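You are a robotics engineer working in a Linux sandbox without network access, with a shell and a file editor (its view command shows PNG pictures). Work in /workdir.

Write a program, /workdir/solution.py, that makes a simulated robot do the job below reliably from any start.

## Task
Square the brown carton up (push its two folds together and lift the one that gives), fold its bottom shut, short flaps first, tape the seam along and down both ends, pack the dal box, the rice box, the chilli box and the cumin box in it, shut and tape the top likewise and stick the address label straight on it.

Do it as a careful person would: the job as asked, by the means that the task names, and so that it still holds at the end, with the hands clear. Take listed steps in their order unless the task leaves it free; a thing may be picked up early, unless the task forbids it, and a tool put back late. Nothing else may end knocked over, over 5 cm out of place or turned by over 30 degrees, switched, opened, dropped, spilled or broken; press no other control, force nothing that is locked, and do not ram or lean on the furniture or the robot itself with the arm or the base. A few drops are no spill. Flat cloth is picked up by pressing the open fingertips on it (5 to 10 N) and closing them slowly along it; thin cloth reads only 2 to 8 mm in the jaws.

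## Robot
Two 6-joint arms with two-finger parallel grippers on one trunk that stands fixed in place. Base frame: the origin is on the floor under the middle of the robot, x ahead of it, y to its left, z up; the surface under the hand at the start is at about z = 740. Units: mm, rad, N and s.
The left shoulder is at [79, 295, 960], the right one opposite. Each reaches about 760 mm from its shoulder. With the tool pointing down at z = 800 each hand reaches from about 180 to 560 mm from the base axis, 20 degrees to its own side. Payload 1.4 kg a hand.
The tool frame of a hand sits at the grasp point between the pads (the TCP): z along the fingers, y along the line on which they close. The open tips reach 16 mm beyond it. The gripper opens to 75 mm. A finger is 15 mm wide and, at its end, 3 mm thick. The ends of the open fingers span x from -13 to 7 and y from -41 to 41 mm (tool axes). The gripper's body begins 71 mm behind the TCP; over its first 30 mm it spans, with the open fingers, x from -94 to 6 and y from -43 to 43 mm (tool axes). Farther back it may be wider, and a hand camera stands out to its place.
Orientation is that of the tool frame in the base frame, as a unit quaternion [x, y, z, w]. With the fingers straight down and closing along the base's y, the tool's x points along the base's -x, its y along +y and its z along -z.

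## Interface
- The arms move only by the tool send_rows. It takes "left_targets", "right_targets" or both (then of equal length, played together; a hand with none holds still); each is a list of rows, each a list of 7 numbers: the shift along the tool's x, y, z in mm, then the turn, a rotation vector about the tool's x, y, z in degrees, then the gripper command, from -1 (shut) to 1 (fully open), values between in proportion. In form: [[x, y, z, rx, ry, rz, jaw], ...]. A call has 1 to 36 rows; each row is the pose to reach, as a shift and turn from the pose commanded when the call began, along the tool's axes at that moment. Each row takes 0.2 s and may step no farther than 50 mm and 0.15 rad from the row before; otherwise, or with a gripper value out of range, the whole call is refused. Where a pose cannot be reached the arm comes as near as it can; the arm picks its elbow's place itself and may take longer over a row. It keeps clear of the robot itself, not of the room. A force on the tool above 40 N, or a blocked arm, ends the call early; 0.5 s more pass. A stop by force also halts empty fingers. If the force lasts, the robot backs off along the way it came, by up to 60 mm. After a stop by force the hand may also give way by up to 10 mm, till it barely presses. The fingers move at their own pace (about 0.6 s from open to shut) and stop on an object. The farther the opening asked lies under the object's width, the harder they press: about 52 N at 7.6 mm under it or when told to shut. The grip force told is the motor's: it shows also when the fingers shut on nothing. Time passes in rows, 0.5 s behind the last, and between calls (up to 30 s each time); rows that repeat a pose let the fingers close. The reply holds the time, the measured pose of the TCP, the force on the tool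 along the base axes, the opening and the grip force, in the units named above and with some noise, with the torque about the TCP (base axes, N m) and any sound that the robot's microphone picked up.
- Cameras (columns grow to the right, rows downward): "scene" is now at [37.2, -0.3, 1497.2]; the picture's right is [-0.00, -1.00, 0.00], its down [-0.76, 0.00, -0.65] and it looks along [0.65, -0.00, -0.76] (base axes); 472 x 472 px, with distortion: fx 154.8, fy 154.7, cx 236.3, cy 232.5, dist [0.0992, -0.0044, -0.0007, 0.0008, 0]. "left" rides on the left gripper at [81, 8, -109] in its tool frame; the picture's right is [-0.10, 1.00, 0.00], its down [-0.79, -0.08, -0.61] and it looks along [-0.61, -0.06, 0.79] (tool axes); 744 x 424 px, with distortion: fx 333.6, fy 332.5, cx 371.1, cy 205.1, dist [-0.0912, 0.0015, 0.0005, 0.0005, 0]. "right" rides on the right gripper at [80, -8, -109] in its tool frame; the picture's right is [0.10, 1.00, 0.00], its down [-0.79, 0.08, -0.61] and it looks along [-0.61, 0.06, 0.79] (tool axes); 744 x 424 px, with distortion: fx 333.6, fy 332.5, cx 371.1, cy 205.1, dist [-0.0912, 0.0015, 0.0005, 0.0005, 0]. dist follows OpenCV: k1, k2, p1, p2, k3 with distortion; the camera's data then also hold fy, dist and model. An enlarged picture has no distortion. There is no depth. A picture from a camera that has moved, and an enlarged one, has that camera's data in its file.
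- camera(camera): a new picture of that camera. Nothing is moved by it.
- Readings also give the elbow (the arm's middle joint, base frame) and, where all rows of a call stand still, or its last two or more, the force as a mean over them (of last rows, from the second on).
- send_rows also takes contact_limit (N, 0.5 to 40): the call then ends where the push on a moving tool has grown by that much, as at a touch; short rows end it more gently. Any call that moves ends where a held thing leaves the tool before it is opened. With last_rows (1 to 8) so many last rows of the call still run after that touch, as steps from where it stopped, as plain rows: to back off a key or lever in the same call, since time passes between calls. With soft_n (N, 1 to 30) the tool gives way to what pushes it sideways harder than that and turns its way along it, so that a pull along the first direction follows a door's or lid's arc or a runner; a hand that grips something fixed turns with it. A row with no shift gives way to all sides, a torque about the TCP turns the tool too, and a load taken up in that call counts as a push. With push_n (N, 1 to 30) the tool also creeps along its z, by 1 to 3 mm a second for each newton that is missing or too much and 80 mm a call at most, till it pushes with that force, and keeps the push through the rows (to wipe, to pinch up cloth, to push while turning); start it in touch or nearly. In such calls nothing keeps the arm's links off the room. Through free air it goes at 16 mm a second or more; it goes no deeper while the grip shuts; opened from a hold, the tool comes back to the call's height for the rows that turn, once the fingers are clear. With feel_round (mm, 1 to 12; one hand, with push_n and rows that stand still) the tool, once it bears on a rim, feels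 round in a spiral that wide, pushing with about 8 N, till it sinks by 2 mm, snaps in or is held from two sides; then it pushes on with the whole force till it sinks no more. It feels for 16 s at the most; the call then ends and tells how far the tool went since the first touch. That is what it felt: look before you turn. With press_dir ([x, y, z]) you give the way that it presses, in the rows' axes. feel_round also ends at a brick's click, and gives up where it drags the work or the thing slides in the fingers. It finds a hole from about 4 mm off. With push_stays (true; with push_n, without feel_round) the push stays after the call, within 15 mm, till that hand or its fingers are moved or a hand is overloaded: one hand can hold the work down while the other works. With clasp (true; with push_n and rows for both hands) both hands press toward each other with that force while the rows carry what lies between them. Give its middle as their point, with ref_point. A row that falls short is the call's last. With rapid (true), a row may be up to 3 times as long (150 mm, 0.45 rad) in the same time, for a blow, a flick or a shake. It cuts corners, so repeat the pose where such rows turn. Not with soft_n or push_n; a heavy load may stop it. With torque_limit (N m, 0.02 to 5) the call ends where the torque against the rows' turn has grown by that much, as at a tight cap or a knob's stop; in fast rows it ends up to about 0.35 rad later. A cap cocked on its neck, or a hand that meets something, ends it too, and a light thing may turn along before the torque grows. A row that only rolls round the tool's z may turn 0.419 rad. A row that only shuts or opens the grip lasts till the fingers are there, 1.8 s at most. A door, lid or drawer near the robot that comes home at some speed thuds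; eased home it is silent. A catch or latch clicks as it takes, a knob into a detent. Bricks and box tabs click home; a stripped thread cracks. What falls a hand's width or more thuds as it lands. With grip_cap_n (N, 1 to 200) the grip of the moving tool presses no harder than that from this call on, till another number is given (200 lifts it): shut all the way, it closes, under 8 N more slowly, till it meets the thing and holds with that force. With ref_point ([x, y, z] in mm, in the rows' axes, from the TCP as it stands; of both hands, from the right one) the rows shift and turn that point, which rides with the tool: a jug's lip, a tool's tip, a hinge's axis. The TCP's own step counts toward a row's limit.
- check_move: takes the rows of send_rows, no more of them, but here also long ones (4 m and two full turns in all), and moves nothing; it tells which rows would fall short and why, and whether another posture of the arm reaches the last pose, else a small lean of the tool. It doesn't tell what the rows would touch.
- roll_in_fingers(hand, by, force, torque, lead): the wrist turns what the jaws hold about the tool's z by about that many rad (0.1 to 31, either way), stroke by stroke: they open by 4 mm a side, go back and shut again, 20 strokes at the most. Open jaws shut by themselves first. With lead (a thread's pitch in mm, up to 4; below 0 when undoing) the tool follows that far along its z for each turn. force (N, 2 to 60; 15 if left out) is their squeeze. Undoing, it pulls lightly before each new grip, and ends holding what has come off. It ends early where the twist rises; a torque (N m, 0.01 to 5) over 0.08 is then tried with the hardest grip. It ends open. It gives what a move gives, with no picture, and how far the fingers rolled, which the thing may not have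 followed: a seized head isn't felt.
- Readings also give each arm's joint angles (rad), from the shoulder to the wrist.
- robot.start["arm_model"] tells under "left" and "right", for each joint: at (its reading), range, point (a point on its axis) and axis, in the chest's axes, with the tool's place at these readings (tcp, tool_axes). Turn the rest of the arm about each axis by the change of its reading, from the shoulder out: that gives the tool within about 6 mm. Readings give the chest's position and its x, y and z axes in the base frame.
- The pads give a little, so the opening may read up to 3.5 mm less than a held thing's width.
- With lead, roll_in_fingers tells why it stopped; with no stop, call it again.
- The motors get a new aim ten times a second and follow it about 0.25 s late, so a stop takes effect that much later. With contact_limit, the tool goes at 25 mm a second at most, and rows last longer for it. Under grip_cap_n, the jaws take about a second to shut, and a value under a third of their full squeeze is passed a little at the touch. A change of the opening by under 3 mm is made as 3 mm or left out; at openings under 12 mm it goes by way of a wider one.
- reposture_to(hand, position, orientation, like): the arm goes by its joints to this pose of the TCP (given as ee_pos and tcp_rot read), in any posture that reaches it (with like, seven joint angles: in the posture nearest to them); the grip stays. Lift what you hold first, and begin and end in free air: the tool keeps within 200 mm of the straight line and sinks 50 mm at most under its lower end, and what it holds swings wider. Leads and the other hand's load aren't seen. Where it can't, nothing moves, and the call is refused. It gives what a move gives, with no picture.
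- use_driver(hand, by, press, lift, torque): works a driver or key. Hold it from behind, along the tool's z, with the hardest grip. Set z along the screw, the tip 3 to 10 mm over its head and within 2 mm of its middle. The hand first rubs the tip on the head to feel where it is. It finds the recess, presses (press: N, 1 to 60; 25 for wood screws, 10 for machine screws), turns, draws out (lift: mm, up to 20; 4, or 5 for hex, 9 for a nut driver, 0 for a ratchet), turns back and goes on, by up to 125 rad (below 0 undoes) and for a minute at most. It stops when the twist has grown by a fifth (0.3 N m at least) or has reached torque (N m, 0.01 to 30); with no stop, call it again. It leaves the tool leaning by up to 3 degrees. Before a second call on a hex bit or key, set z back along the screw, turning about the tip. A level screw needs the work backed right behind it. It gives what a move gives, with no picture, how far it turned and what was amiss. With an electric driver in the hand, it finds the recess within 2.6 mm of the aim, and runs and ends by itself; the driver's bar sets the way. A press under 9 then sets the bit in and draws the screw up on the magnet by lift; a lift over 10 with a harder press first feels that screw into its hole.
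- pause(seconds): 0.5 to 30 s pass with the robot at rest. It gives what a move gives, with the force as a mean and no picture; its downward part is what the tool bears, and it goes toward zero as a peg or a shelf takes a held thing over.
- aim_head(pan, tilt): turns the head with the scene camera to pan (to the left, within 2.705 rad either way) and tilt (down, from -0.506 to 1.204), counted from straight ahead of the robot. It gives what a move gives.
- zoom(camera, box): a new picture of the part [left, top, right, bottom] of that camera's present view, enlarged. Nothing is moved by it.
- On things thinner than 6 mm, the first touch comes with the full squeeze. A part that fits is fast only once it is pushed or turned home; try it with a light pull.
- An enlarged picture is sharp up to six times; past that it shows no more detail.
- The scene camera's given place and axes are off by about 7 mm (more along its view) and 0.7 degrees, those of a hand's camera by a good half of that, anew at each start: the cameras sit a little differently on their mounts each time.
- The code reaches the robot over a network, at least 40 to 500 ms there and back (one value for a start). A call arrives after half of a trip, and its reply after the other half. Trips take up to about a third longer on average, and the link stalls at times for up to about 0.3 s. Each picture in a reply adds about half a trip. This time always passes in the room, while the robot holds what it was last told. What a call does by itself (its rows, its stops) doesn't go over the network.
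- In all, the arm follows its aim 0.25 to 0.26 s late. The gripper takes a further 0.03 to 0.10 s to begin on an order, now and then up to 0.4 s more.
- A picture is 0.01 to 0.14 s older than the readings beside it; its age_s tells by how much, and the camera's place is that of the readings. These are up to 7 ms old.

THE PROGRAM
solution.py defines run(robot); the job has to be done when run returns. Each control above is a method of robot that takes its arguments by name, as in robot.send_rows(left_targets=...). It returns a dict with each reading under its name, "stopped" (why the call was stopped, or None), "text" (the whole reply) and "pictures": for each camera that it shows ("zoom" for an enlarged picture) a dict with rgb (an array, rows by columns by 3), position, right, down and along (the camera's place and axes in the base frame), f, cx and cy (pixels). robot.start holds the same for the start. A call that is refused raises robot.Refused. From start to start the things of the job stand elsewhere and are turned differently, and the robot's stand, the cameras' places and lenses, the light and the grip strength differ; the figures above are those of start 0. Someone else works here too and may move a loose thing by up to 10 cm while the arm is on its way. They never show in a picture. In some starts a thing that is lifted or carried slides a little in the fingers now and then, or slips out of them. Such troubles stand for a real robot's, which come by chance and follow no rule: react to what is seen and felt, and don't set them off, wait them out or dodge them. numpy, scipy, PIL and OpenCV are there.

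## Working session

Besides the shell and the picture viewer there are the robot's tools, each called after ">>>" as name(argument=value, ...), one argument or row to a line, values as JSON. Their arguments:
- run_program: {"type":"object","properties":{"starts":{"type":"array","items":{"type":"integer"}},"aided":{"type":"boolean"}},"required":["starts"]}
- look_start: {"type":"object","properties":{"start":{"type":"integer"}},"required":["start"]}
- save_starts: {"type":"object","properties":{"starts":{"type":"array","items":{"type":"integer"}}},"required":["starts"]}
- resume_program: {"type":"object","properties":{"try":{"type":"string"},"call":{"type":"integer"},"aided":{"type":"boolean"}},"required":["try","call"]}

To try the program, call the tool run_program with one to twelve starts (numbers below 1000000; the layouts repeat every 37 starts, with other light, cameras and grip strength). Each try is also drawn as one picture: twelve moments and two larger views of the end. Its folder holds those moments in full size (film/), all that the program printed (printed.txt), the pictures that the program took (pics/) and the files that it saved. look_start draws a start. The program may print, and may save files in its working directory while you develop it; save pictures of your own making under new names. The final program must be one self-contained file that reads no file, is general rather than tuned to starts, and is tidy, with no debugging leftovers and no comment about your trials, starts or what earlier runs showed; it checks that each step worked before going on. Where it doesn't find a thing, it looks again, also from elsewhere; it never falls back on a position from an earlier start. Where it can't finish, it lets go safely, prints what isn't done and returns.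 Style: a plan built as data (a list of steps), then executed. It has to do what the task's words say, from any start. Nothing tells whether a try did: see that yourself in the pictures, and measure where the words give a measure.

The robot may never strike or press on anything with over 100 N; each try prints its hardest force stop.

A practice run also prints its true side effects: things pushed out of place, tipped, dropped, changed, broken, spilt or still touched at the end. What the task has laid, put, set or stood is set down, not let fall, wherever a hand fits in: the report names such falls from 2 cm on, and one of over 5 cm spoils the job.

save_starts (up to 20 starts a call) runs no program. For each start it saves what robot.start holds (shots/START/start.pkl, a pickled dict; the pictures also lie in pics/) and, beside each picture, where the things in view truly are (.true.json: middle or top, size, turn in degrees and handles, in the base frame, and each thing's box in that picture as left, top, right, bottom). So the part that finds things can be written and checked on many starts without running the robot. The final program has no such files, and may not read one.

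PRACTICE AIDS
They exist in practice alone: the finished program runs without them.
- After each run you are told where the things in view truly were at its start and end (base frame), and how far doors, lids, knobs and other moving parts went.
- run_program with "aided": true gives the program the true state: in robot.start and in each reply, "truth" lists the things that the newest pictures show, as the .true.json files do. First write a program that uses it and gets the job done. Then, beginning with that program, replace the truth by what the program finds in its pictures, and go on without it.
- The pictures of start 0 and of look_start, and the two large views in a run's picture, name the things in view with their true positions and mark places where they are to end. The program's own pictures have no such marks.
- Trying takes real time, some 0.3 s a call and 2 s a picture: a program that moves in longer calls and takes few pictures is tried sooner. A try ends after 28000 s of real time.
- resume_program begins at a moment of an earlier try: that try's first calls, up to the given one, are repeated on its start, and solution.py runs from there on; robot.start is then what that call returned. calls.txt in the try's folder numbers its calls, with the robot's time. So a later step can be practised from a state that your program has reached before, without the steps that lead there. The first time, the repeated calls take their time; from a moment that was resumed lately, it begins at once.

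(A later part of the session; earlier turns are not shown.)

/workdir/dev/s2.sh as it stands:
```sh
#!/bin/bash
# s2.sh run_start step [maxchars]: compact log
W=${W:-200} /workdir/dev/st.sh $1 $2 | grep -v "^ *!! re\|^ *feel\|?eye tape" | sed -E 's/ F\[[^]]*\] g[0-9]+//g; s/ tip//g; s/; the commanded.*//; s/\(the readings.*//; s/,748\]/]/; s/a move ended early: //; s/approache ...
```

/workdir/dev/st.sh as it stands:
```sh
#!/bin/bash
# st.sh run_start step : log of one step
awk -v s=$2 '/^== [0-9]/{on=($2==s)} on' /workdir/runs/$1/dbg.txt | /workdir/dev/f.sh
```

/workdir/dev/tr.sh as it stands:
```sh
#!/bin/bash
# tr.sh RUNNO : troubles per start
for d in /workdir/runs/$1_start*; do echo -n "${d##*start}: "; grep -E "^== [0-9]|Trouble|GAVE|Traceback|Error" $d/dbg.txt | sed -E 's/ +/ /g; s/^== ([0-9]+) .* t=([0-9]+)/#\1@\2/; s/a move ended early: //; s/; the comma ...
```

>>> run_program(
  starts=[85,94,63,122,100,82,72,70,97,84,87,101],
  aided=true,
)

```text
start 85: the program ran to its end; ended at 841 s after 385 calls; force stops 1, the hardest at 40 N; side effects: none; picture: runs/118_start85/film.png
truly, at the start (base frame, mm): dal box middle [279.0, 425.0, 773.0], turned -20.0 degrees; brown carton inside top [337.0, 115.0, 828.0], turned -90.0 degrees; rice box middle [567.0, 187.0, 773.0], turned -68.0 degrees; chilli box middle [505.0, 316.0, 770.0], turned -74.0 degrees; cumin box middle [583.0, 342.0, 770.0], turned 98.0 degrees; address label middle [587.0, -245.0, 815.0], turned -90.0 degrees; brown carton back bottom flap middle [288.0, -55.0, 752.0], turned to 0.0 degrees (shut 90.0, open 0.0); brown carton back wall middle [382.0, -55.0, 752.0], turned to 178.0 degrees (shut 90.0, open 0.0); brown carton front bottom flap middle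 [288.0, 115.0, 742.0], turned to 0.0 degrees (shut 90.0, open 0.0); brown carton left bottom flap middle [292.0, 150.0, 749.0], turned to 0.0 degrees (shut 90.0, open 0.0); brown carton left wall middle [382.0, 150.0, 749.0], turned to 2.0 degrees (shut 90.0, open 0.0); brown carton back top flap middle [476.0, -55.0, 752.0], turned to 0.0 degrees (shut 90.0, open 0.0); brown carton front top flap middle [476.0, 115.0, 742.0], turned to 0.0 degrees (shut 90.0, open 0.0); brown carton left top flap middle [472.0, 150.0, 749.0], turned to 0.0 degrees (shut 90.0, open 0.0); red tape gun middle [391.0, -361.0, 769.0], turned 10.0 degrees
truly, at the end (base frame, mm): brown carton middle [333.0, 136.0, 742.0], turned -75.0 degrees; dal box middle [279.0, 425.0, 773.0], turned -20.0 degrees; brown carton inside top [290.0, 124.0, 828.0], turned -75.0 degrees; rice box middle [457.0, 444.0, 773.0], turned -90.0 degrees; chilli box middle [352.0, 481.0, 770.0], turned -45.0 degrees; cumin box middle [583.0, 342.0, 770.0], turned 98.0 degrees; address label middle [586.0, -239.0, 815.0], turned -92.0 degrees; red tape gun middle [515.0, -414.0, 793.0], turned -108.0 degrees
truly, parts that move: brown carton back bottom flap turns from 90 (shut) to 0 (open) degrees: 0 at the start, 0 to 0 on the way, 0 at the end; brown carton back wall turns from 90 (shut) to 0 (open) degrees: 178 at the start, 178 to 178 on the way, 178 at the end; brown carton front bottom flap turns from 90 (shut) to 0 (open) degrees: 0 at the start, 0 to 0 on the way, 0 at the end; brown carton left bottom flap turns from 90 (shut) to 0 (open) degrees: 0 at the start, 0 to 0 on the way, 0 at the end; brown carton left wall turns from 90 (shut) to 0 (open) degrees: 2 at the start, 2 to 2 on the way,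 2 at the end; brown carton back top flap turns from 90 (shut) to 0 (open) degrees: 0 at the start, 0 to 0 on the way, 0 at the end; brown carton front top flap turns from 90 (shut) to 0 (open) degrees: 0 at the start, 0 to 0 on the way, 0 at the end; brown carton left top flap turns from 90 (shut) to 0 (open) degrees: 0 at the start, 0 to 0 on the way, 0 at the end

start 94: the program ran to its end; ended at 231 s after 150 calls; force stops 3, the hardest at 44 N; side effects: none; picture: runs/118_start94/film.png
truly, at the start (base frame, mm): dal box middle [292.0, 272.0, 773.0], turned -93.0 degrees; brown carton inside top [385.0, 90.0, 828.0], turned -122.0 degrees; rice box middle [362.0, 409.0, 773.0], turned 165.0 degrees; chilli box middle [222.0, 157.0, 770.0], turned 97.0 degrees; cumin box middle [649.0, 225.0, 770.0], turned 166.0 degrees; address label middle [647.0, -373.0, 815.0], turned -84.0 degrees; brown carton back bottom flap middle [253.0, -28.0, 752.0], turned to 0.0 degrees (shut 90.0, open 0.0); brown carton back wall middle [332.0, -78.0, 752.0], turned to 178.0 degrees (shut 90.0, open 0.0); brown carton back top flap middle [412.0, -127.0, 752.0], turned to 0.0 degrees (shut 90.0, open 0.0); brown carton left bottom flap middle [365.0, 144.0, 749.0], turned to 0.0 degrees (shut 90.0, open 0.0); brown carton front bottom flap middle [343.0, 116.0, 742.0], turned to 0.0 degrees (shut 90.0, open 0.0); brown carton left wall middle [441.0, 96.0, 749.0], turned to 2.0 degrees (shut 90.0, open 0.0); brown carton front top flap middle [502.0, 17.0, 742.0], turned to 0.0 degrees (shut 90.0, open 0.0); brown carton left top flap middle [517.0, 49.0, 749.0], turned to 0.0 degrees (shut 90.0, open 0.0)
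truly, at the end (base frame, mm): brown carton middle [432.0, 67.0, 742.0], turned -125.0 degrees; dal box middle [596.0, 373.0, 773.0], turned -96.0 degrees; brown carton inside top [396.0, 92.0, 829.0], turned -125.0 degrees; rice box middle [356.0, 439.0, 773.0], turned 174.0 degrees; chilli box middle [222.0, 157.0, 770.0], turned 97.0 degrees; cumin box middle [488.0, 441.0, 770.0], turned 174.0 degrees; address label middle [647.0, -373.0, 815.0], turned -84.0 degrees; red tape gun middle [409.0, -480.0, 769.0], turned -6.0 degrees
truly, parts that move: brown carton back bottom flap turns from 90 (shut) to 0 (open) degrees: 0 at the start, 0 to 0 on the way, 0 at the end; brown carton back wall turns from 90 (shut) to 0 (open) degrees: 178 at the start, 178 to 178 on the way, 178 at the end; brown carton back top flap turns from 90 (shut) to 0 (open) degrees: 0 at the start, 0 to 0 on the way, 0 at the end; brown carton left bottom flap turns from 90 (shut) to 0 (open) degrees: 0 at the start, 0 to 0 on the way, 0 at the end; brown carton front bottom flap turns from 90 (shut) to 0 (open) degrees: 0 at the start, 0 to 0 on the way, -0 at the end; brown carton left wall turns from 90 (shut) to 0 (open) degrees: 2 at the start, 2 to 2 on the way, 2 at the end; brown carton front top flap turns from 90 (shut) to 0 (open) degrees: 0 at the start, 0 to 0 on the way, -0 at the end; brown carton left top flap turns from 90 (shut) to 0 (open) degrees: 0 at the start, 0 to 0 on the way, 0 at the end

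start 63: the program ran to its end; ended at 1886 s after 775 calls; force stops 1, the hardest at 41 N; side effects: none; picture: runs/118_start63/film.png
truly, at the start (base frame, mm): dal box middle [282.0, 501.0, 773.0], turned -117.0 degrees; brown carton inside top [308.0, 96.0, 828.0], turned -82.0 degrees; rice box middle [425.0, 438.0, 773.0], turned 58.0 degrees; chilli box middle [336.0, 293.0, 770.0], turned -137.0 degrees; cumin box middle [556.0, 479.0, 770.0], turned 89.0 degrees; address label middle [601.0, -256.0, 815.0], turned -81.0 degrees; brown carton front bottom flap middle [259.0, 90.0, 742.0], turned to 0.0 degrees (shut 90.0, open 0.0); brown carton left bottom flap middle [258.0, 125.0, 749.0], turned to 0.0 degrees (shut 90.0, open 0.0); brown carton left wall middle [347.0, 137.0, 749.0], turned to 2.0 degrees (shut 90.0, open 0.0); brown carton back bottom flap middle [283.0, -79.0, 752.0], turned to 0.0 degrees (shut 90.0, open 0.0); brown carton back wall middle [376.0, -66.0, 752.0], turned to 178.0 degrees (shut 90.0, open 0.0); brown carton left top flap middle [436.0, 150.0, 749.0], turned to 0.0 degrees (shut 90.0, open 0.0); brown carton front top flap middle [445.0, 116.0, 742.0], turned to 0.0 degrees (shut 90.0, open 0.0); brown carton back top flap middle [469.0, -53.0, 752.0], turned to 0.0 degrees (shut 90.0, open 0.0); red tape gun middle [375.0, -252.0, 769.0], turned 8.0 degrees; leaflet middle [683.0, 96.0, 873.0], turned -71.0 degrees
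truly, at the end (base frame, mm): brown carton middle [476.0, 34.0, 792.0], turned -84.0 degrees; cumin box middle [429.0, 88.0, 777.0], turned 98.0 degrees; address label middle [347.0, 37.0, 845.0], turned 6.0 degrees; red tape gun middle [375.0, -251.0, 769.0], turned 9.0 degrees
truly, parts that move: brown carton front bottom flap turns from 90 (shut) to 0 (open) degrees: 0 at the start, 0 to 90.3 on the way, 90 at the end; brown carton left bottom flap turns from 90 (shut) to 0 (open) degrees: 0 at the start, 0 to 150.3 on the way, 89.7 at the end; brown carton left wall turns from 90 (shut) to 0 (open) degrees: 2 at the start, 2 to 135 on the way, 88 at the end; brown carton back bottom flap turns from 90 (shut) to 0 (open) degrees: 0 at the start, 0 to 90.3 on the way, 90 at the end; brown carton back wall turns from 90 (shut) to 0 (open) degrees: 178 at the start, 45 to 178 on the way, 92 at the end; brown carton left top flap turns from 90 (shut) to 0 (open) degrees: 0 at the start, -0.5 to 103.5 on the way, 89.9 at the end; brown carton front top flap turns from 90 (shut) to 0 (open) degrees: 0 at the start, -30.7 to 90.3 on the way, 90.2 at the end; brown carton back top flap turns from 90 (shut) to 0 (open) degrees: 0 at the start, -14.3 to 90.3 on the way, 90.2 at the end

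start 122: the program ran to its end; ended at 1683 s after 680 calls; force stops 0; side effects: none; picture: runs/118_start122/film.png
truly, at the start (base frame, mm): dal box middle [279.0, 425.0, 773.0], turned -20.0 degrees; brown carton inside top [337.0, 115.0, 828.0], turned -90.0 degrees; rice box middle [567.0, 187.0, 773.0], turned -68.0 degrees; chilli box middle [505.0, 316.0, 770.0], turned -74.0 degrees; cumin box middle [583.0, 342.0, 770.0], turned 98.0 degrees; address label middle [587.0, -245.0, 815.0], turned -90.0 degrees; brown carton back bottom flap middle [288.0, -55.0, 752.0], turned to 0.0 degrees (shut 90.0, open 0.0); brown carton back wall middle [382.0, -55.0, 752.0], turned to 178.0 degrees (shut 90.0, open 0.0); brown carton front bottom flap middle [288.0, 115.0, 742.0], turned to 0.0 degrees (shut 90.0, open 0.0); brown carton left bottom flap middle [292.0, 150.0, 749.0], turned to 0.0 degrees (shut 90.0, open 0.0); brown carton left wall middle [382.0, 150.0, 749.0], turned to 2.0 degrees (shut 90.0, open 0.0); brown carton back top flap middle [476.0, -55.0, 752.0], turned to 0.0 degrees (shut 90.0, open 0.0); brown carton front top flap middle [476.0, 115.0, 742.0], turned to 0.0 degrees (shut 90.0, open 0.0); brown carton left top flap middle [472.0, 150.0, 749.0], turned to 0.0 degrees (shut 90.0, open 0.0); red tape gun middle [391.0, -361.0, 769.0], turned 10.0 degrees
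truly, at the end (base frame, mm): brown carton middle [506.0, -15.0, 792.0], turned -96.0 degrees; cumin box middle [468.0, 56.0, 777.0], turned 85.0 degrees; address label middle [376.0, 4.0, 845.0], turned -6.0 degrees; red tape gun middle [402.0, -362.0, 769.0], turned 12.0 degrees
truly, parts that move: brown carton back bottom flap turns from 90 (shut) to 0 (open) degrees: 0 at the start, -1.5 to 90.4 on the way, 90 at the end; brown carton back wall turns from 90 (shut) to 0 (open) degrees: 178 at the start, 45 to 178 on the way, 89.1 at the end; brown carton front bottom flap turns from 90 (shut) to 0 (open) degrees: 0 at the start, -1.5 to 90.3 on the way, 90 at the end; brown carton left bottom flap turns from 90 (shut) to 0 (open) degrees: 0 at the start, 0 to 152.2 on the way, 89.7 at the end; brown carton left wall turns from 90 (shut) to 0 (open) degrees: 2 at the start, 2 to 135 on the way, 90.9 at the end; brown carton back top flap turns from 90 (shut) to 0 (open) degrees: 0 at the start, -1.5 to 90.3 on the way, 90.2 at the end; brown carton front top flap turns from 90 (shut) to 0 (open) degrees: 0 at the start, -3.7 to 90.3 on the way, 90.2 at the end; brown carton left top flap turns from 90 (shut) to 0 (open) degrees: 0 at the start, 0 to 104.8 on the way, 90 at the end

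start 100: the program ran to its end; ended at 1614 s after 683 calls; force stops 0; side effects: none; picture: runs/118_start100/film.png
truly, at the start (base frame, mm): brown carton middle [352.0, 103.0, 742.0], turned -82.0 degrees; dal box middle [282.0, 501.0, 773.0], turned -117.0 degrees; brown carton inside top [308.0, 96.0, 828.0], turned -82.0 degrees; rice box middle [425.0, 438.0, 773.0], turned 58.0 degrees; chilli box middle [336.0, 292.0, 770.0], turned -137.0 degrees; cumin box middle [556.0, 479.0, 770.0], turned 89.0 degrees; address label middle [601.0, -256.0, 815.0], turned -82.0 degrees; brown carton front bottom flap middle [259.0, 90.0, 742.0], turned to 0.0 degrees (shut 90.0, open 0.0); brown carton back bottom flap middle [283.0, -79.0, 752.0], turned to 0.0 degrees (shut 90.0, open 0.0); brown carton left bottom flap middle [258.0, 125.0, 749.0], turned to 0.0 degrees (shut 90.0, open 0.0); brown carton back wall middle [376.0, -66.0, 752.0], turned to 178.0 degrees (shut 90.0, open 0.0); brown carton left wall middle [347.0, 137.0, 749.0], turned to 2.0 degrees (shut 90.0, open 0.0); brown carton front top flap middle [445.0, 115.0, 742.0], turned to 0.0 degrees (shut 90.0, open 0.0); brown carton back top flap middle [469.0, -53.0, 752.0], turned to 0.0 degrees (shut 90.0, open 0.0); brown carton left top flap middle [436.0, 150.0, 749.0], turned to 0.0 degrees (shut 90.0, open 0.0); red tape gun middle [375.0, -252.0, 769.0], turned 8.0 degrees
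truly, at the end (base frame, mm): brown carton middle [470.0, 54.0, 792.0], turned -85.0 degrees; cumin box middle [422.0, 114.0, 777.0], turned 96.0 degrees; address label middle [339.0, 60.0, 845.0], turned 4.0 degrees; red tape gun middle [377.0, -254.0, 769.0], turned 9.0 degrees
truly, parts that move: brown carton front bottom flap turns from 90 (shut) to 0 (open) degrees: 0 at the start, -0.2 to 90.3 on the way, 90 at the end; brown carton back bottom flap turns from 90 (shut) to 0 (open) degrees: 0 at the start, -0.5 to 90.4 on the way, 90 at the end; brown carton left bottom flap turns from 90 (shut) to 0 (open) degrees: 0 at the start, 0 to 149.9 on the way, 89.7 at the end; brown carton back wall turns from 90 (shut) to 0 (open) degrees: 178 at the start, 45 to 178 on the way, 89.4 at the end; brown carton left wall turns from 90 (shut) to 0 (open) degrees: 2 at the start, 2 to 135 on the way, 90.6 at the end; brown carton front top flap turns from 90 (shut) to 0 (open) degrees: 0 at the start, -2.8 to 90.3 on the way, 90.2 at the end; brown carton back top flap turns from 90 (shut) to 0 (open) degrees: 0 at the start, -2.3 to 90.3 on the way, 90.2 at the end; brown carton left top flap turns from 90 (shut) to 0 (open) degrees: 0 at the start, 0 to 101.9 on the way, 89.9 at the end

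start 82: the program ran to its end; ended at 1955 s after 767 calls; force stops 0; side effects: none; picture: runs/118_start82/film.png
truly, at the start (base frame, mm): brown carton middle [429.0, -83.0, 742.0], turned -110.0 degrees; dal box middle [301.0, 288.0, 773.0], turned 130.0 degrees; brown carton inside top [387.0, -68.0, 828.0], turned -110.0 degrees; rice box middle [463.0, 294.0, 773.0], turned 166.0 degrees; chilli box middle [427.0, 196.0, 770.0], turned -178.0 degrees; cumin box middle [611.0, 290.0, 770.0], turned 94.0 degrees; address label middle [668.0, -422.0, 815.0], turned -106.0 degrees; brown carton front bottom flap middle [340.0, -51.0, 742.0], turned to 0.0 degrees (shut 90.0, open 0.0); brown carton left bottom flap middle [356.0, -20.0, 749.0], turned to 0.0 degrees (shut 90.0, open 0.0); brown carton back bottom flap middle [283.0, -211.0, 752.0], turned to 0.0 degrees (shut 90.0, open 0.0); brown carton left wall middle [441.0, -50.0, 749.0], turned to 2.0 degrees (shut 90.0, open 0.0); brown carton back wall middle [372.0, -243.0, 752.0], turned to 178.0 degrees (shut 90.0, open 0.0); brown carton front top flap middle [517.0, -114.0, 742.0], turned to 0.0 degrees (shut 90.0, open 0.0); brown carton left top flap middle [525.0, -80.0, 749.0], turned to 0.0 degrees (shut 90.0, open 0.0); brown carton back top flap middle [460.0, -274.0, 752.0], turned to 0.0 degrees (shut 90.0, open 0.0)
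truly, at the end (base frame, mm): brown carton middle [486.0, 28.0, 792.0], turned -85.0 degrees; cumin box middle [446.0, 87.0, 777.0], turned -85.0 degrees; address label middle [360.0, 16.0, 846.0], turned 5.0 degrees; red tape gun middle [418.0, -511.0, 769.0], turned 5.0 degrees
truly, parts that move: brown carton front bottom flap turns from 90 (shut) to 0 (open) degrees: 0 at the start, -0.9 to 90.4 on the way, 90 at the end; brown carton left bottom flap turns from 90 (shut) to 0 (open) degrees: 0 at the start, 0 to 150.9 on the way, 89.7 at the end; brown carton back bottom flap turns from 90 (shut) to 0 (open) degrees: 0 at the start, -1.5 to 90.4 on the way, 90 at the end; brown carton left wall turns from 90 (shut) to 0 (open) degrees: 2 at the start, 2 to 135 on the way, 89 at the end; brown carton back wall turns from 90 (shut) to 0 (open) degrees: 178 at the start, 45 to 178 on the way, 91 at the end; brown carton front top flap turns from 90 (shut) to 0 (open) degrees: 0 at the start, -1.9 to 90.3 on the way, 90.2 at the end; brown carton left top flap turns from 90 (shut) to 0 (open) degrees: 0 at the start, 0 to 110.7 on the way, 89.9 at the end; brown carton back top flap turns from 90 (shut) to 0 (open) degrees: 0 at the start, -1.6 to 90.3 on the way, 90.2 at the end

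start 72: the program ran to its end; ended at 1620 s after 660 calls; force stops 0; side effects: none; picture: runs/118_start72/film.png
truly, at the start (base frame, mm): brown carton middle [374.0, 56.0, 742.0], turned -90.0 degrees; dal box middle [282.0, 452.0, 773.0], turned -47.0 degrees; brown carton inside top [330.0, 56.0, 828.0], turned -90.0 degrees; rice box middle [350.0, 308.0, 773.0], turned -90.0 degrees; chilli box middle [430.0, 413.0, 770.0], turned 104.0 degrees; cumin box middle [258.0, 331.0, 770.0], turned 116.0 degrees; address label middle [587.0, -245.0, 815.0], turned -90.0 degrees; red tape gun middle [391.0, -361.0, 769.0], turned 10.0 degrees; brown carton right bottom flap middle [283.0, -149.0, 745.0], turned to -0.0 degrees (shut 90.0, open 0.0); brown carton right wall middle [373.0, -149.0, 745.0], turned to 2.0 degrees (shut 90.0, open 0.0); brown carton back bottom flap middle [280.0, -114.0, 752.0], turned to 0.0 degrees (shut 90.0, open 0.0); brown carton back wall middle [373.0, -114.0, 752.0], turned to 178.0 degrees (shut 90.0, open 0.0); brown carton left bottom flap middle [285.0, 91.0, 749.0], turned to 0.0 degrees (shut 90.0, open 0.0); brown carton left wall middle [375.0, 91.0, 749.0], turned to 2.0 degrees (shut 90.0, open 0.0); brown carton back top flap middle [467.0, -115.0, 752.0], turned to 0.0 degrees (shut 90.0, open 0.0); label feeder middle [613.0, -245.0, 777.0], turned -90.0 degrees
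truly, at the end (base frame, mm): brown carton middle [504.0, 14.0, 792.0], turned -93.0 degrees; cumin box middle [465.0, 88.0, 777.0], turned -94.0 degrees; address label middle [378.0, 28.0, 845.0], turned -3.0 degrees; red tape gun middle [389.0, -370.0, 769.0], turned 8.0 degrees
truly, parts that move: brown carton right bottom flap turns from 90 (shut) to 0 (open) degrees: -0 at the start, -0 to 148.6 on the way, 89.7 at the end; brown carton right wall turns from 90 (shut) to 0 (open) degrees: 2 at the start, 2 to 135 on the way, 88.9 at the end; brown carton back bottom flap turns from 90 (shut) to 0 (open) degrees: 0 at the start, 0 to 90.3 on the way, 90 at the end; brown carton back wall turns from 90 (shut) to 0 (open) degrees: 178 at the start, 45 to 178 on the way, 91.1 at the end; brown carton left bottom flap turns from 90 (shut) to 0 (open) degrees: 0 at the start, 0 to 149.5 on the way, 89.7 at the end; brown carton left wall turns from 90 (shut) to 0 (open) degrees: 2 at the start, 2 to 135 on the way, 88.9 at the end; brown carton back top flap turns from 90 (shut) to 0 (open) degrees: 0 at the start, -0.3 to 90.3 on the way, 90.2 at the end; brown carton front bottom flap turns from 90 (shut) to 0 (open) degrees: 0 at the start, 0 to 90.3 on the way, 90 at the end

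start 70: the program ran to its end; ended at 1794 s after 669 calls; force stops 0; side effects: none; picture: runs/118_start70/film.png
truly, at the start (base frame, mm): dal box middle [494.0, 254.0, 773.0], turned 152.0 degrees; brown carton inside top [342.0, 68.0, 828.0], turned -88.0 degrees; rice box middle [387.0, 364.0, 773.0], turned 5.0 degrees; chilli box middle [367.0, 256.0, 770.0], turned -18.0 degrees; cumin box middle [630.0, 235.0, 770.0], turned 179.0 degrees; address label middle [587.0, -345.0, 815.0], turned -90.0 degrees; brown carton back bottom flap middle [298.0, -103.0, 752.0], turned to 0.0 degrees (shut 90.0, open 0.0); brown carton back wall middle [392.0, -100.0, 752.0], turned to 178.0 degrees (shut 90.0, open 0.0); brown carton front bottom flap middle [293.0, 67.0, 742.0], turned to 0.0 degrees (shut 90.0, open 0.0); brown carton left bottom flap middle [296.0, 102.0, 749.0], turned to 0.0 degrees (shut 90.0, open 0.0); brown carton left wall middle [385.0, 104.0, 749.0], turned to 2.0 degrees (shut 90.0, open 0.0); brown carton left top flap middle [475.0, 107.0, 749.0], turned to 0.0 degrees (shut 90.0, open 0.0); brown carton back top flap middle [485.0, -98.0, 752.0], turned to 0.0 degrees (shut 90.0, open 0.0); brown carton front top flap middle [480.0, 72.0, 742.0], turned to 0.0 degrees (shut 90.0, open 0.0)
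truly, at the end (base frame, mm): brown carton middle [529.0, -38.0, 792.0], turned -99.0 degrees; cumin box middle [496.0, 34.0, 777.0], turned -101.0 degrees; address label middle [402.0, -5.0, 845.0], turned -8.0 degrees; red tape gun middle [393.0, -451.0, 769.0], turned 14.0 degrees
truly, parts that move: brown carton back bottom flap turns from 90 (shut) to 0 (open) degrees: 0 at the start, 0 to 90.4 on the way, 90 at the end; brown carton back wall turns from 90 (shut) to 0 (open) degrees: 178 at the start, 45 to 178 on the way, 90.7 at the end; brown carton front bottom flap turns from 90 (shut) to 0 (open) degrees: 0 at the start, 0 to 90.5 on the way, 90 at the end; brown carton left bottom flap turns from 90 (shut) to 0 (open) degrees: 0 at the start, 0 to 153.1 on the way, 89.7 at the end; brown carton left wall turns from 90 (shut) to 0 (open) degrees: 2 at the start, 2 to 135 on the way, 89.3 at the end; brown carton left top flap turns from 90 (shut) to 0 (open) degrees: 0 at the start, -0.1 to 109.4 on the way, 89.9 at the end; brown carton back top flap turns from 90 (shut) to 0 (open) degrees: 0 at the start, -2 to 90.3 on the way, 90.2 at the end; brown carton front top flap turns from 90 (shut) to 0 (open) degrees: 0 at the start, -2.9 to 90.3 on the way, 90.2 at the end

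start 97: the program ran to its end; ended at 1663 s after 664 calls; force stops 0; side effects: none; picture: runs/118_start97/film.png
truly, at the start (base frame, mm): brown carton middle [343.0, -65.0, 742.0], turned -84.0 degrees; dal box middle [634.0, 53.0, 773.0], turned -44.0 degrees; brown carton inside top [299.0, -70.0, 828.0], turned -84.0 degrees; rice box middle [358.0, 160.0, 773.0], turned -99.0 degrees; chilli box middle [465.0, 150.0, 770.0], turned -63.0 degrees; cumin box middle [657.0, 227.0, 770.0], turned -11.0 degrees; address label middle [642.0, -473.0, 815.0], turned -90.0 degrees; brown carton back bottom flap middle [269.0, -244.0, 752.0], turned to 0.0 degrees (shut 90.0, open 0.0); brown carton back wall middle [362.0, -234.0, 752.0], turned to 178.0 degrees (shut 90.0, open 0.0); brown carton front bottom flap middle [250.0, -75.0, 742.0], turned to 0.0 degrees (shut 90.0, open 0.0); brown carton left bottom flap middle [250.0, -40.0, 749.0], turned to 0.0 degrees (shut 90.0, open 0.0); brown carton left wall middle [339.0, -30.0, 749.0], turned to 2.0 degrees (shut 90.0, open 0.0); brown carton back top flap middle [455.0, -223.0, 752.0], turned to 0.0 degrees (shut 90.0, open 0.0); brown carton front top flap middle [437.0, -54.0, 742.0], turned to 0.0 degrees (shut 90.0, open 0.0); brown carton left top flap middle [429.0, -20.0, 749.0], turned to 0.0 degrees (shut 90.0, open 0.0); red tape gun middle [439.0, -510.0, 769.0], turned -6.0 degrees
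truly, at the end (base frame, mm): cumin box middle [487.0, 45.0, 777.0], turned 80.0 degrees; address label middle [395.0, -16.0, 845.0], turned -8.0 degrees; red tape gun middle [454.0, -516.0, 769.0], turned -8.0 degrees
truly, parts that move: brown carton back bottom flap turns from 90 (shut) to 0 (open) degrees: 0 at the start, -1.5 to 90.3 on the way, 90 at the end; brown carton back wall turns from 90 (shut) to 0 (open) degrees: 178 at the start, 45 to 178 on the way, 91.1 at the end; brown carton front bottom flap turns from 90 (shut) to 0 (open) degrees: 0 at the start, -1.5 to 90.3 on the way, 90 at the end; brown carton left bottom flap turns from 90 (shut) to 0 (open) degrees: 0 at the start, 0 to 151.1 on the way, 89.7 at the end; brown carton left wall turns from 90 (shut) to 0 (open) degrees: 2 at the start, 2 to 135 on the way, 88.9 at the end; brown carton back top flap turns from 90 (shut) to 0 (open) degrees: 0 at the start, -0.6 to 90.3 on the way, 90.2 at the end; brown carton front top flap turns from 90 (shut) to 0 (open) degrees: 0 at the start, -2.4 to 90.3 on the way, 90.2 at the end; brown carton left top flap turns from 90 (shut) to 0 (open) degrees: 0 at the start, -3.3 to 105.8 on the way, 89.9 at the end

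start 84: the program ran to its end; ended at 1835 s after 735 calls; force stops 0; side effects: none; picture: runs/118_start84/film.png
truly, at the start (base frame, mm): brown carton middle [391.0, -161.0, 742.0], turned -90.0 degrees; dal box middle [274.0, 102.0, 773.0], turned -129.0 degrees; brown carton inside top [347.0, -161.0, 828.0], turned -90.0 degrees; rice box middle [468.0, 220.0, 773.0], turned 117.0 degrees; chilli box middle [407.0, 43.0, 770.0], turned 74.0 degrees; cumin box middle [557.0, 116.0, 770.0], turned 97.0 degrees; address label middle [606.0, -484.0, 815.0], turned -98.0 degrees; brown carton left bottom flap middle [302.0, -125.0, 749.0], turned to 0.0 degrees (shut 90.0, open 0.0); brown carton front bottom flap middle [297.0, -160.0, 742.0], turned to 0.0 degrees (shut 90.0, open 0.0); brown carton left wall middle [391.0, -126.0, 749.0], turned to 2.0 degrees (shut 90.0, open 0.0); brown carton back bottom flap middle [296.0, -330.0, 752.0], turned to 0.0 degrees (shut 90.0, open 0.0); brown carton back wall middle [390.0, -331.0, 752.0], turned to 178.0 degrees (shut 90.0, open 0.0); brown carton left top flap middle [481.0, -127.0, 749.0], turned to 0.0 degrees (shut 90.0, open 0.0); brown carton front top flap middle [485.0, -162.0, 742.0], turned to 0.0 degrees (shut 90.0, open 0.0); brown carton back top flap middle [484.0, -332.0, 752.0], turned to 0.0 degrees (shut 90.0, open 0.0)
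truly, at the end (base frame, mm): brown carton middle [524.0, -36.0, 792.0], turned -99.0 degrees; cumin box middle [495.0, 32.0, 777.0], turned 83.0 degrees; address label middle [400.0, -8.0, 845.0], turned -8.0 degrees; red tape gun middle [346.0, -605.0, 769.0], turned 11.0 degrees
truly, parts that move: brown carton left bottom flap turns from 90 (shut) to 0 (open) degrees: 0 at the start, 0 to 152.4 on the way, 89.7 at the end; brown carton front bottom flap turns from 90 (shut) to 0 (open) degrees: 0 at the start, 0 to 90.4 on the way, 90 at the end; brown carton left wall turns from 90 (shut) to 0 (open) degrees: 2 at the start, 2 to 135 on the way, 88.9 at the end; brown carton back bottom flap turns from 90 (shut) to 0 (open) degrees: 0 at the start, 0 to 90.5 on the way, 90 at the end; brown carton back wall turns from 90 (shut) to 0 (open) degrees: 178 at the start, 45 to 178 on the way, 91.1 at the end; brown carton left top flap turns from 90 (shut) to 0 (open) degrees: 0 at the start, -1.5 to 110.7 on the way, 89.9 at the end; brown carton front top flap turns from 90 (shut) to 0 (open) degrees: 0 at the start, -2.8 to 90.3 on the way, 90.2 at the end; brown carton back top flap turns from 90 (shut) to 0 (open) degrees: 0 at the start, -3.8 to 90.3 on the way, 90.2 at the end

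start 87: the program ran to its end; ended at 2216 s after 1471 calls; force stops 0; side effects: none; picture: runs/118_start87/film.png
truly, at the start (base frame, mm): brown carton middle [325.0, -119.0, 742.0], turned -84.0 degrees; dal box middle [245.0, 145.0, 773.0], turned -52.0 degrees; brown carton inside top [281.0, -124.0, 828.0], turned -84.0 degrees; rice box middle [417.0, 166.0, 773.0], turned -124.0 degrees; chilli box middle [527.0, 25.0, 770.0], turned -130.0 degrees; cumin box middle [512.0, 306.0, 770.0], turned -153.0 degrees; address label middle [613.0, -474.0, 815.0], turned -94.0 degrees; brown carton left wall middle [321.0, -85.0, 749.0], turned to 2.0 degrees (shut 90.0, open 0.0); brown carton left bottom flap middle [232.0, -94.0, 749.0], turned to 0.0 degrees (shut 90.0, open 0.0); brown carton front bottom flap middle [232.0, -130.0, 742.0], turned to 0.0 degrees (shut 90.0, open 0.0); brown carton left top flap middle [411.0, -75.0, 749.0], turned to 0.0 degrees (shut 90.0, open 0.0); brown carton front top flap middle [418.0, -109.0, 742.0], turned to 0.0 degrees (shut 90.0, open 0.0); brown carton back wall middle [343.0, -288.0, 752.0], turned to 178.0 degrees (shut 90.0, open 0.0); brown carton back bottom flap middle [250.0, -299.0, 752.0], turned to 0.0 degrees (shut 90.0, open 0.0); brown carton back top flap middle [437.0, -278.0, 752.0], turned to 0.0 degrees (shut 90.0, open 0.0)
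truly, at the end (base frame, mm): brown carton middle [223.0, 2.0, 915.0], turned 91.0 degrees; dal box middle [488.0, 54.0, 773.0], turned -92.0 degrees; brown carton inside top [178.0, 1.0, 829.0], turned 91.0 degrees; rice box middle [611.0, 366.0, 773.0], turned -85.0 degrees; chilli box middle [253.0, 186.0, 770.0], turned -85.0 degrees; cumin box middle [516.0, 363.0, 770.0], turned -179.0 degrees; address label middle [613.0, -474.0, 815.0], turned -94.0 degrees; red tape gun middle [349.0, -542.0, 769.0], turned -125.0 degrees
truly, parts that move: brown carton left wall turns from 90 (shut) to 0 (open) degrees: 2 at the start, 2 to 135 on the way, 88.4 at the end; brown carton left bottom flap turns from 90 (shut) to 0 (open) degrees: 0 at the start, 0 to 148.4 on the way, 89.7 at the end; brown carton front bottom flap turns from 90 (shut) to 0 (open) degrees: 0 at the start, 0 to 90.3 on the way, 89.8 at the end; brown carton left top flap turns from 90 (shut) to 0 (open) degrees: 0 at the start, -1.3 to 1.5 on the way, -1.3 at the end; brown carton front top flap turns from 90 (shut) to 0 (open) degrees: 0 at the start, -3 to 8.3 on the way, 8.3 at the end; brown carton back wall turns from 90 (shut) to 0 (open) degrees: 178 at the start, 45 to 178 on the way, 91.6 at the end; brown carton back bottom flap turns from 90 (shut) to 0 (open) degrees: 0 at the start, 0 to 90.3 on the way, 89.5 at the end; brown carton back top flap turns from 90 (shut) to 0 (open) degrees: 0 at the start, 0 to 3.6 on the way, 0.9 at the end

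start 101: the program ran to its end; ended at 1537 s after 660 calls; force stops 0; side effects: none; picture: runs/118_start101/film.png
truly, at the start (base frame, mm): dal box middle [276.0, 278.0, 773.0], turned 88.0 degrees; brown carton inside top [319.0, 38.0, 828.0], turned -87.0 degrees; rice box middle [368.0, 357.0, 773.0], turned -91.0 degrees; chilli box middle [516.0, 218.0, 770.0], turned -178.0 degrees; cumin box middle [622.0, 404.0, 770.0], turned 176.0 degrees; address label middle [634.0, -313.0, 815.0], turned -101.0 degrees; brown carton back bottom flap middle [280.0, -134.0, 752.0], turned to 0.0 degrees (shut 90.0, open 0.0); brown carton front bottom flap middle [270.0, 35.0, 742.0], turned to 0.0 degrees (shut 90.0, open 0.0); brown carton left bottom flap middle [272.0, 71.0, 749.0], turned to 0.0 degrees (shut 90.0, open 0.0); brown carton back wall middle [374.0, -129.0, 752.0], turned to 178.0 degrees (shut 90.0, open 0.0); brown carton left wall middle [362.0, 76.0, 749.0], turned to 2.0 degrees (shut 90.0, open 0.0); brown carton back top flap middle [468.0, -123.0, 752.0], turned to 0.0 degrees (shut 90.0, open 0.0); brown carton front top flap middle [457.0, 47.0, 742.0], turned to 0.0 degrees (shut 90.0, open 0.0); brown carton left top flap middle [451.0, 81.0, 749.0], turned to 0.0 degrees (shut 90.0, open 0.0); red tape gun middle [392.0, -369.0, 769.0], turned 17.0 degrees
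truly, at the end (base frame, mm): cumin box middle [451.0, 112.0, 777.0], turned -85.0 degrees; address label middle [365.0, 55.0, 846.0], turned 5.0 degrees; red tape gun middle [395.0, -371.0, 769.0], turned 18.0 degrees
truly, parts that move: brown carton back bottom flap turns from 90 (shut) to 0 (open) degrees: 0 at the start, 0 to 90.4 on the way, 90 at the end; brown carton front bottom flap turns from 90 (shut) to 0 (open) degrees: 0 at the start, 0 to 90.4 on the way, 90 at the end; brown carton left bottom flap turns from 90 (shut) to 0 (open) degrees: 0 at the start, 0 to 150.6 on the way, 89.7 at the end; brown carton back wall turns from 90 (shut) to 0 (open) degrees: 178 at the start, 45 to 178 on the way, 92.1 at the end; brown carton left wall turns from 90 (shut) to 0 (open) degrees: 2 at the start, 2 to 135 on the way, 87.9 at the end; brown carton back top flap turns from 90 (shut) to 0 (open) degrees: 0 at the start, -3.3 to 90.3 on the way, 90.2 at the end; brown carton front top flap turns from 90 (shut) to 0 (open) degrees: 0 at the start, -3.2 to 90.3 on the way, 90.2 at the end; brown carton left top flap turns from 90 (shut) to 0 (open) degrees: 0 at the start, -1.4 to 103.5 on the way, 89.9 at the end
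```

```bash
cd /workdir; dev/tr.sh 118
```

```text
100: 
101: 
122: 
63: #18@1177  15 (left hand): force at 41 N ; 
70: 
72: 
82: 
84: #6@371 the long flaps are not down; 
85: #2@114  13 (right hand): force at 40 N ; #2@114 could not put the tape gun in its place; #2@114 could not take the tape gun; #2@114 == GAVE UP; 
94: #2@131  7 (right hand): force at 44 N ; #2@131  6 (right hand): force at 41 N ; #2@131  7 (right hand): force at 44 N ; #2@131 == GAVE UP; 
97: #18@1028 the far long flap did not fold as it should; 
```

```bash
cd /workdir; dev/s2.sh 118_start94 2 1500; echo; dev/s2.sh 118_start85 2 3000; echo; dev/s2.sh 118_start87 12 900;  dev/s2.sh 118_start87 13 3000; grep "== spot" runs/118_start{85,94,87}/dbg.txt; grep "== spot" runs/115_start{85,94}/dbg.txt
```

```text
== 2 square the carton up call 87 t=131;raised -0 t=131 i:([385,90,828],-122); ## 139 right hand out of reach, : row 5 (row 5: the arm would meet the robot's body; short by 7 mm and 0.035 rad); ## 140 right hand out of reach, : row 1 (row 1: the arm would meet the robot's body; short by 21 mm and 0.07 rad); ## 141 right hand out of reach, : row 1 (row 1: the arm would meet the robot's body; short by 27 mm and 0.087 rad); ## 142 right hand out of reach, : row 1 (row 1: the arm would meet the robot's body; short by 32 mm and 0.122 rad); ## 142 right hand out of reach, : row 1 (row 1: the arm would meet the robot's body; short by 33 mm and 0.122 rad);goal {'l': [405, 143, 742], 'r': [419, -178, 742]} t=144 l[464 112 764] e[0 0 0] | r[300 -128 755] e[0 0 0] i:([387,87,833],-124);>> Trouble: stopped in row 7 (right hand): the force on the tool passed its limit at 44 N ; ## 146 right hand out of reach, : row 3 (row 3: the arm would meet the robot's body; short by 5 mm and 0 rad);raised 0 t=164 i:([388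,90,828],-123); ## 172 right hand out of reach, : row 5 (row 5: the arm would meet the robot's body; short by 6 mm and 0.017 rad); ## 173 right hand out of reach, : row 1 (row 1: the arm would meet the robot's body; short by 22 mm and 0.07 rad); ## 174 right hand out of reach, : row 1 (row 1: the arm would meet the robot's body; short by 27 mm and 0.087 rad); ## 175 right hand out of reach, : row 1 (row 1: the arm would meet the robot's body; short by 34 mm and 0.122 rad); ## 176 right


== 2 square the carton up call 72 t=114;raised -5 t=114 i:([337,115,828],-90); moved tape gun [520 -360 -107] [545 -383 238]; moved tape gun [510 -377 256] [545 -384 238]; ## 185 right hand out of reach, : row 1 (row 1: the arm can't take that pose from this posture; short by 0 mm and 0.052 rad); moved tape gun [525 -332 -108] [558 -362 237]; ## 243 right hand out of reach, : row 1 (row 1: the arm can't take that pose from this posture; short by 0 mm and 0.052 rad); moved tape gun [476 -336 269] [505 -261 271]; moved tape gun [505 -261 271] [520 -170 231]; moved tape gun [520 -170 231] [478 -222 270];goal {'r': [515, -423, 746]} t=322 r[517 -365 798] e[0 0 0] i:([291,124,828],-76);>> Trouble: stopped in row 13 (right hand): the force on the tool passed its limit at 40 N ; moved carton [385 113 91] [329 132 106];raised -3 t=330 i:([291,124,828],-76); moved tape gun [478 -222 270] [462 -283 300]; moved tape gun [520 -360 -107] [549 -384 240]; moved tape gun [480 -332 265] [516 -263 269]; moved tape gun [516 -263 269] [480 -196 237]; moved tape gun [480 -196 237] [493 -259 276]; moved tape gun [493 -259 276] [479 -312 316]; moved tape gun [479 -312 316] [356 -270 311]; moved tape gun [486 -331 267] [513 -257 271]; moved tape gun [513 -257 271] [416 -242 252]; moved tape gun [486 -332 266] [512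 -257 272]; moved tape gun [512 -257 272] [424 -237 248]; moved tape gun [475 -333 269] [511 -260 274]; moved tape gun [511 -260 274] [422 -234 252];>> Trouble: could not put the tape gun in its place;raised -3 t=723 i:([290,124,828],-75); moved tape gun [484 -333 267] [513 -257 271]; moved tape gun [513 -257 271] [416 -241 250]; moved tape gun [501 -373 256] [542 -376 238]; moved tape gun [502 -374 256] [542 -376 238]; moved tape gun [501 -373 256] [542 -376 238];>> Trouble: could not take the tape gun;== GAVE UP;


== 12 turn the carton over call 328 t=758;clasped t=776 l[460 95 856] e[17 21 -6] | r[433 -138 860] e[13 -16 -3] i:([447,-20,923],84) lw:87.8;rolled t=787 l[458 88 905] e[6 15 -4] | r[431 -144 913] e[2 -12 4] i:([371,-15,909],81) lw:87.8;down t=790 l[458 87 819] e[7 14 11] | r[434 -145 812] e[4 -13 4] i:([371,-15,832],82) lw:87.8; ## 793 the left wrist leant on something, up to 6 N; ?eye carton bottom 0.90 [89 89 89 89 -1 -1] [454 -26 81] err [1 85 0];

== 13 pack the dal box call 344 t=805; ?eye carton open 0.92 [0 1 4 0 -1] [452 -23 81] err [4 83 0]; ?eye dal box None hand (100, 50, 66) [313 346 45] err [-1 -13 -5]; ?eye carton open 0.92 [1 1 5 -0 -1] [453 -22 81] err [5 83 0];half t=833 l[515 0 955] e[18 -14 124] i:([413,-3,836],84) lw:87.8;half t=836 l[514 0 956] e[31 -11 125] i:([413,-3,836],84) lw:87.8;half t=840 l[522 1 951] e[11 -12 120] i:([414,-3,836],84) lw:87.8;half t=844 l[523 1 951] e[25 -22 120] i:([414,-3,836],84) lw:87.8; ?eye carton open 0.95 [1 1 5 -0 -0] [449 -7 87] err [6 82 0]; ?eye dal box None hand (100, 50, 66) [312 350 43] err [-1 -12 -5]; ?eye carton open 0.95 [1 1 5 -0 0] [449 -7 87] err [7 82 0];half t=893 l[517 20 946] e[27 -14 115] i:([408,-1,836],94);half t=897 l[515 19 949] e[38 -9 118] i:([408,-1,836],94);half t=901 l[521 21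 946] e[16 -13 114] i:([409,-1,836],94);half t=904 l[522 21 945] e[31 -21 114] i:([408,-1,836],94); ?eye carton open 0.95 [-0 1 4 1 0] [445 9 97] err [8 83 1];clasped t=936 l[430 127 816] e[4 12 0] | r[454 -106 816] e[9 -14 1] i:([360,3,829],96);rolled t=939 l[458 89 822] e[8 16 -1] | r[431 -143 823] e[2 -11 -1] i:([362,-15,834],84);down t=940 l[458 89 815] e[8 16 6] | r[432 -144 815] e[3 -12 6] i:([362,-16,829],84); ?eye carton open 0.88 [3 1 0 -4 -1] [444 -27 84] err [-2 83 -0]; ?eye dal box None hand (100, 50, 66) [311 353 45] err [-2 -12 -5]; ?eye carton open 0.95 [1 1 5 -0 0] [445 -18 84] err [6 83 0];half t=977 l[518 6 948] e[30 -14 117] i:([406,-15,836],89);half t=981 l[516 5 948] e[41 -10 117] i:([406,-15,836],89);half t=985 l[522 7 946] e[19 -12 115] i:([407,-14,836],89);half t=988 l[522 7 945] e[33 -22 114] i:([407,-14,836],89); ?eye carton open 0.95 [-0 1 4 1 0] [443 -12 91] err [6 83 0];clasped t=1020 l[437 105 817] e[4 13 1] | r[441 -129 815] e[6 -13 -1] i:([356,-10,829],91);rolled t=1022 l[457 89 823] e[7 16 -1] | r[431 -144 822] e[2 -12 -1] i:([361,-16,834],84);down t=1024 l[458 88 817] e[8 15 8] | r[432 -145 815] e[3 -13 6] i:([362,-17,829],84); ?eye carton open 0.91 [1 1 5 0 -0] [446 -20 84] err [6 82 1]; ?eye dal box None hand (100, 50, 66) [311 360 42] err [-1 -13 -5]; ?eye carton open 0.91 [0 1 5 1 0] [446 -21 84] err [5 82 1];half t=1060 l[516 1 947] e[27 -16 115] i:([405,-17,836],91);half t=1064 l[516 1 946] e[40 -12 115] i:([405,-17,836],91);half t=1068 l[520 2 944] e[16 -14 112] i:([405,-17,836],92);half t=1072 l[526 3 940] e[35 -23 109] i:([406,-18,836],92); ?eye carton open 0.94 [1 2 5 0 0] [428 -10 90] err [7 82 0];clasped t=1104 l[426 108 816] e[6 12 1] | r[425 -127 816] e[5 -12 0] i:([342,-7,829],90);rolled t=1106 l[460 90 823] e[9 17 -1] | r[431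 -143 822] e[2 -11 -2] i:([363,-13,834],83);down t=1107 l[460 90 815] e[10 17 7] | r[432 -143 814] e[2 -11 5] i:([363,-14,829],83); ?eye carton open 0.95 [1 2 5 -0 0] [446 -18 83] err [6 82 0]; ?eye dal box None hand (100, 50, 66) [311 367 39] err [-1 -12 -5]; ?eye carton open 0.95 [1 2 5 -0 0] [446 -18 83] err [6 83 0];half t=1144 l[517 6 948] e[28 -14 117] i:([406,-1,836

runs/118_start85/dbg.txt:== spot [420.   0.  87.] flat [421.  25.  72.] park [ 520. -360. -107.]
runs/118_start94/dbg.txt:== spot [448.  41.  93.] flat [447.  66.  93.] park [ 360. -500. -124.]
runs/118_start87/dbg.txt:== spot [449. -27.  83.] flat [452.  -2.  83.] park [ 360. -500. -124.]
runs/115_start85/dbg.txt:== spot [420.   0.  87.] flat [421.  25.  72.] park [ 300. -500.   32.]
runs/115_start94/dbg.txt:== spot [448.  41.  93.] flat [447.  66.  93.] park [ 360. -500. -124.]
```

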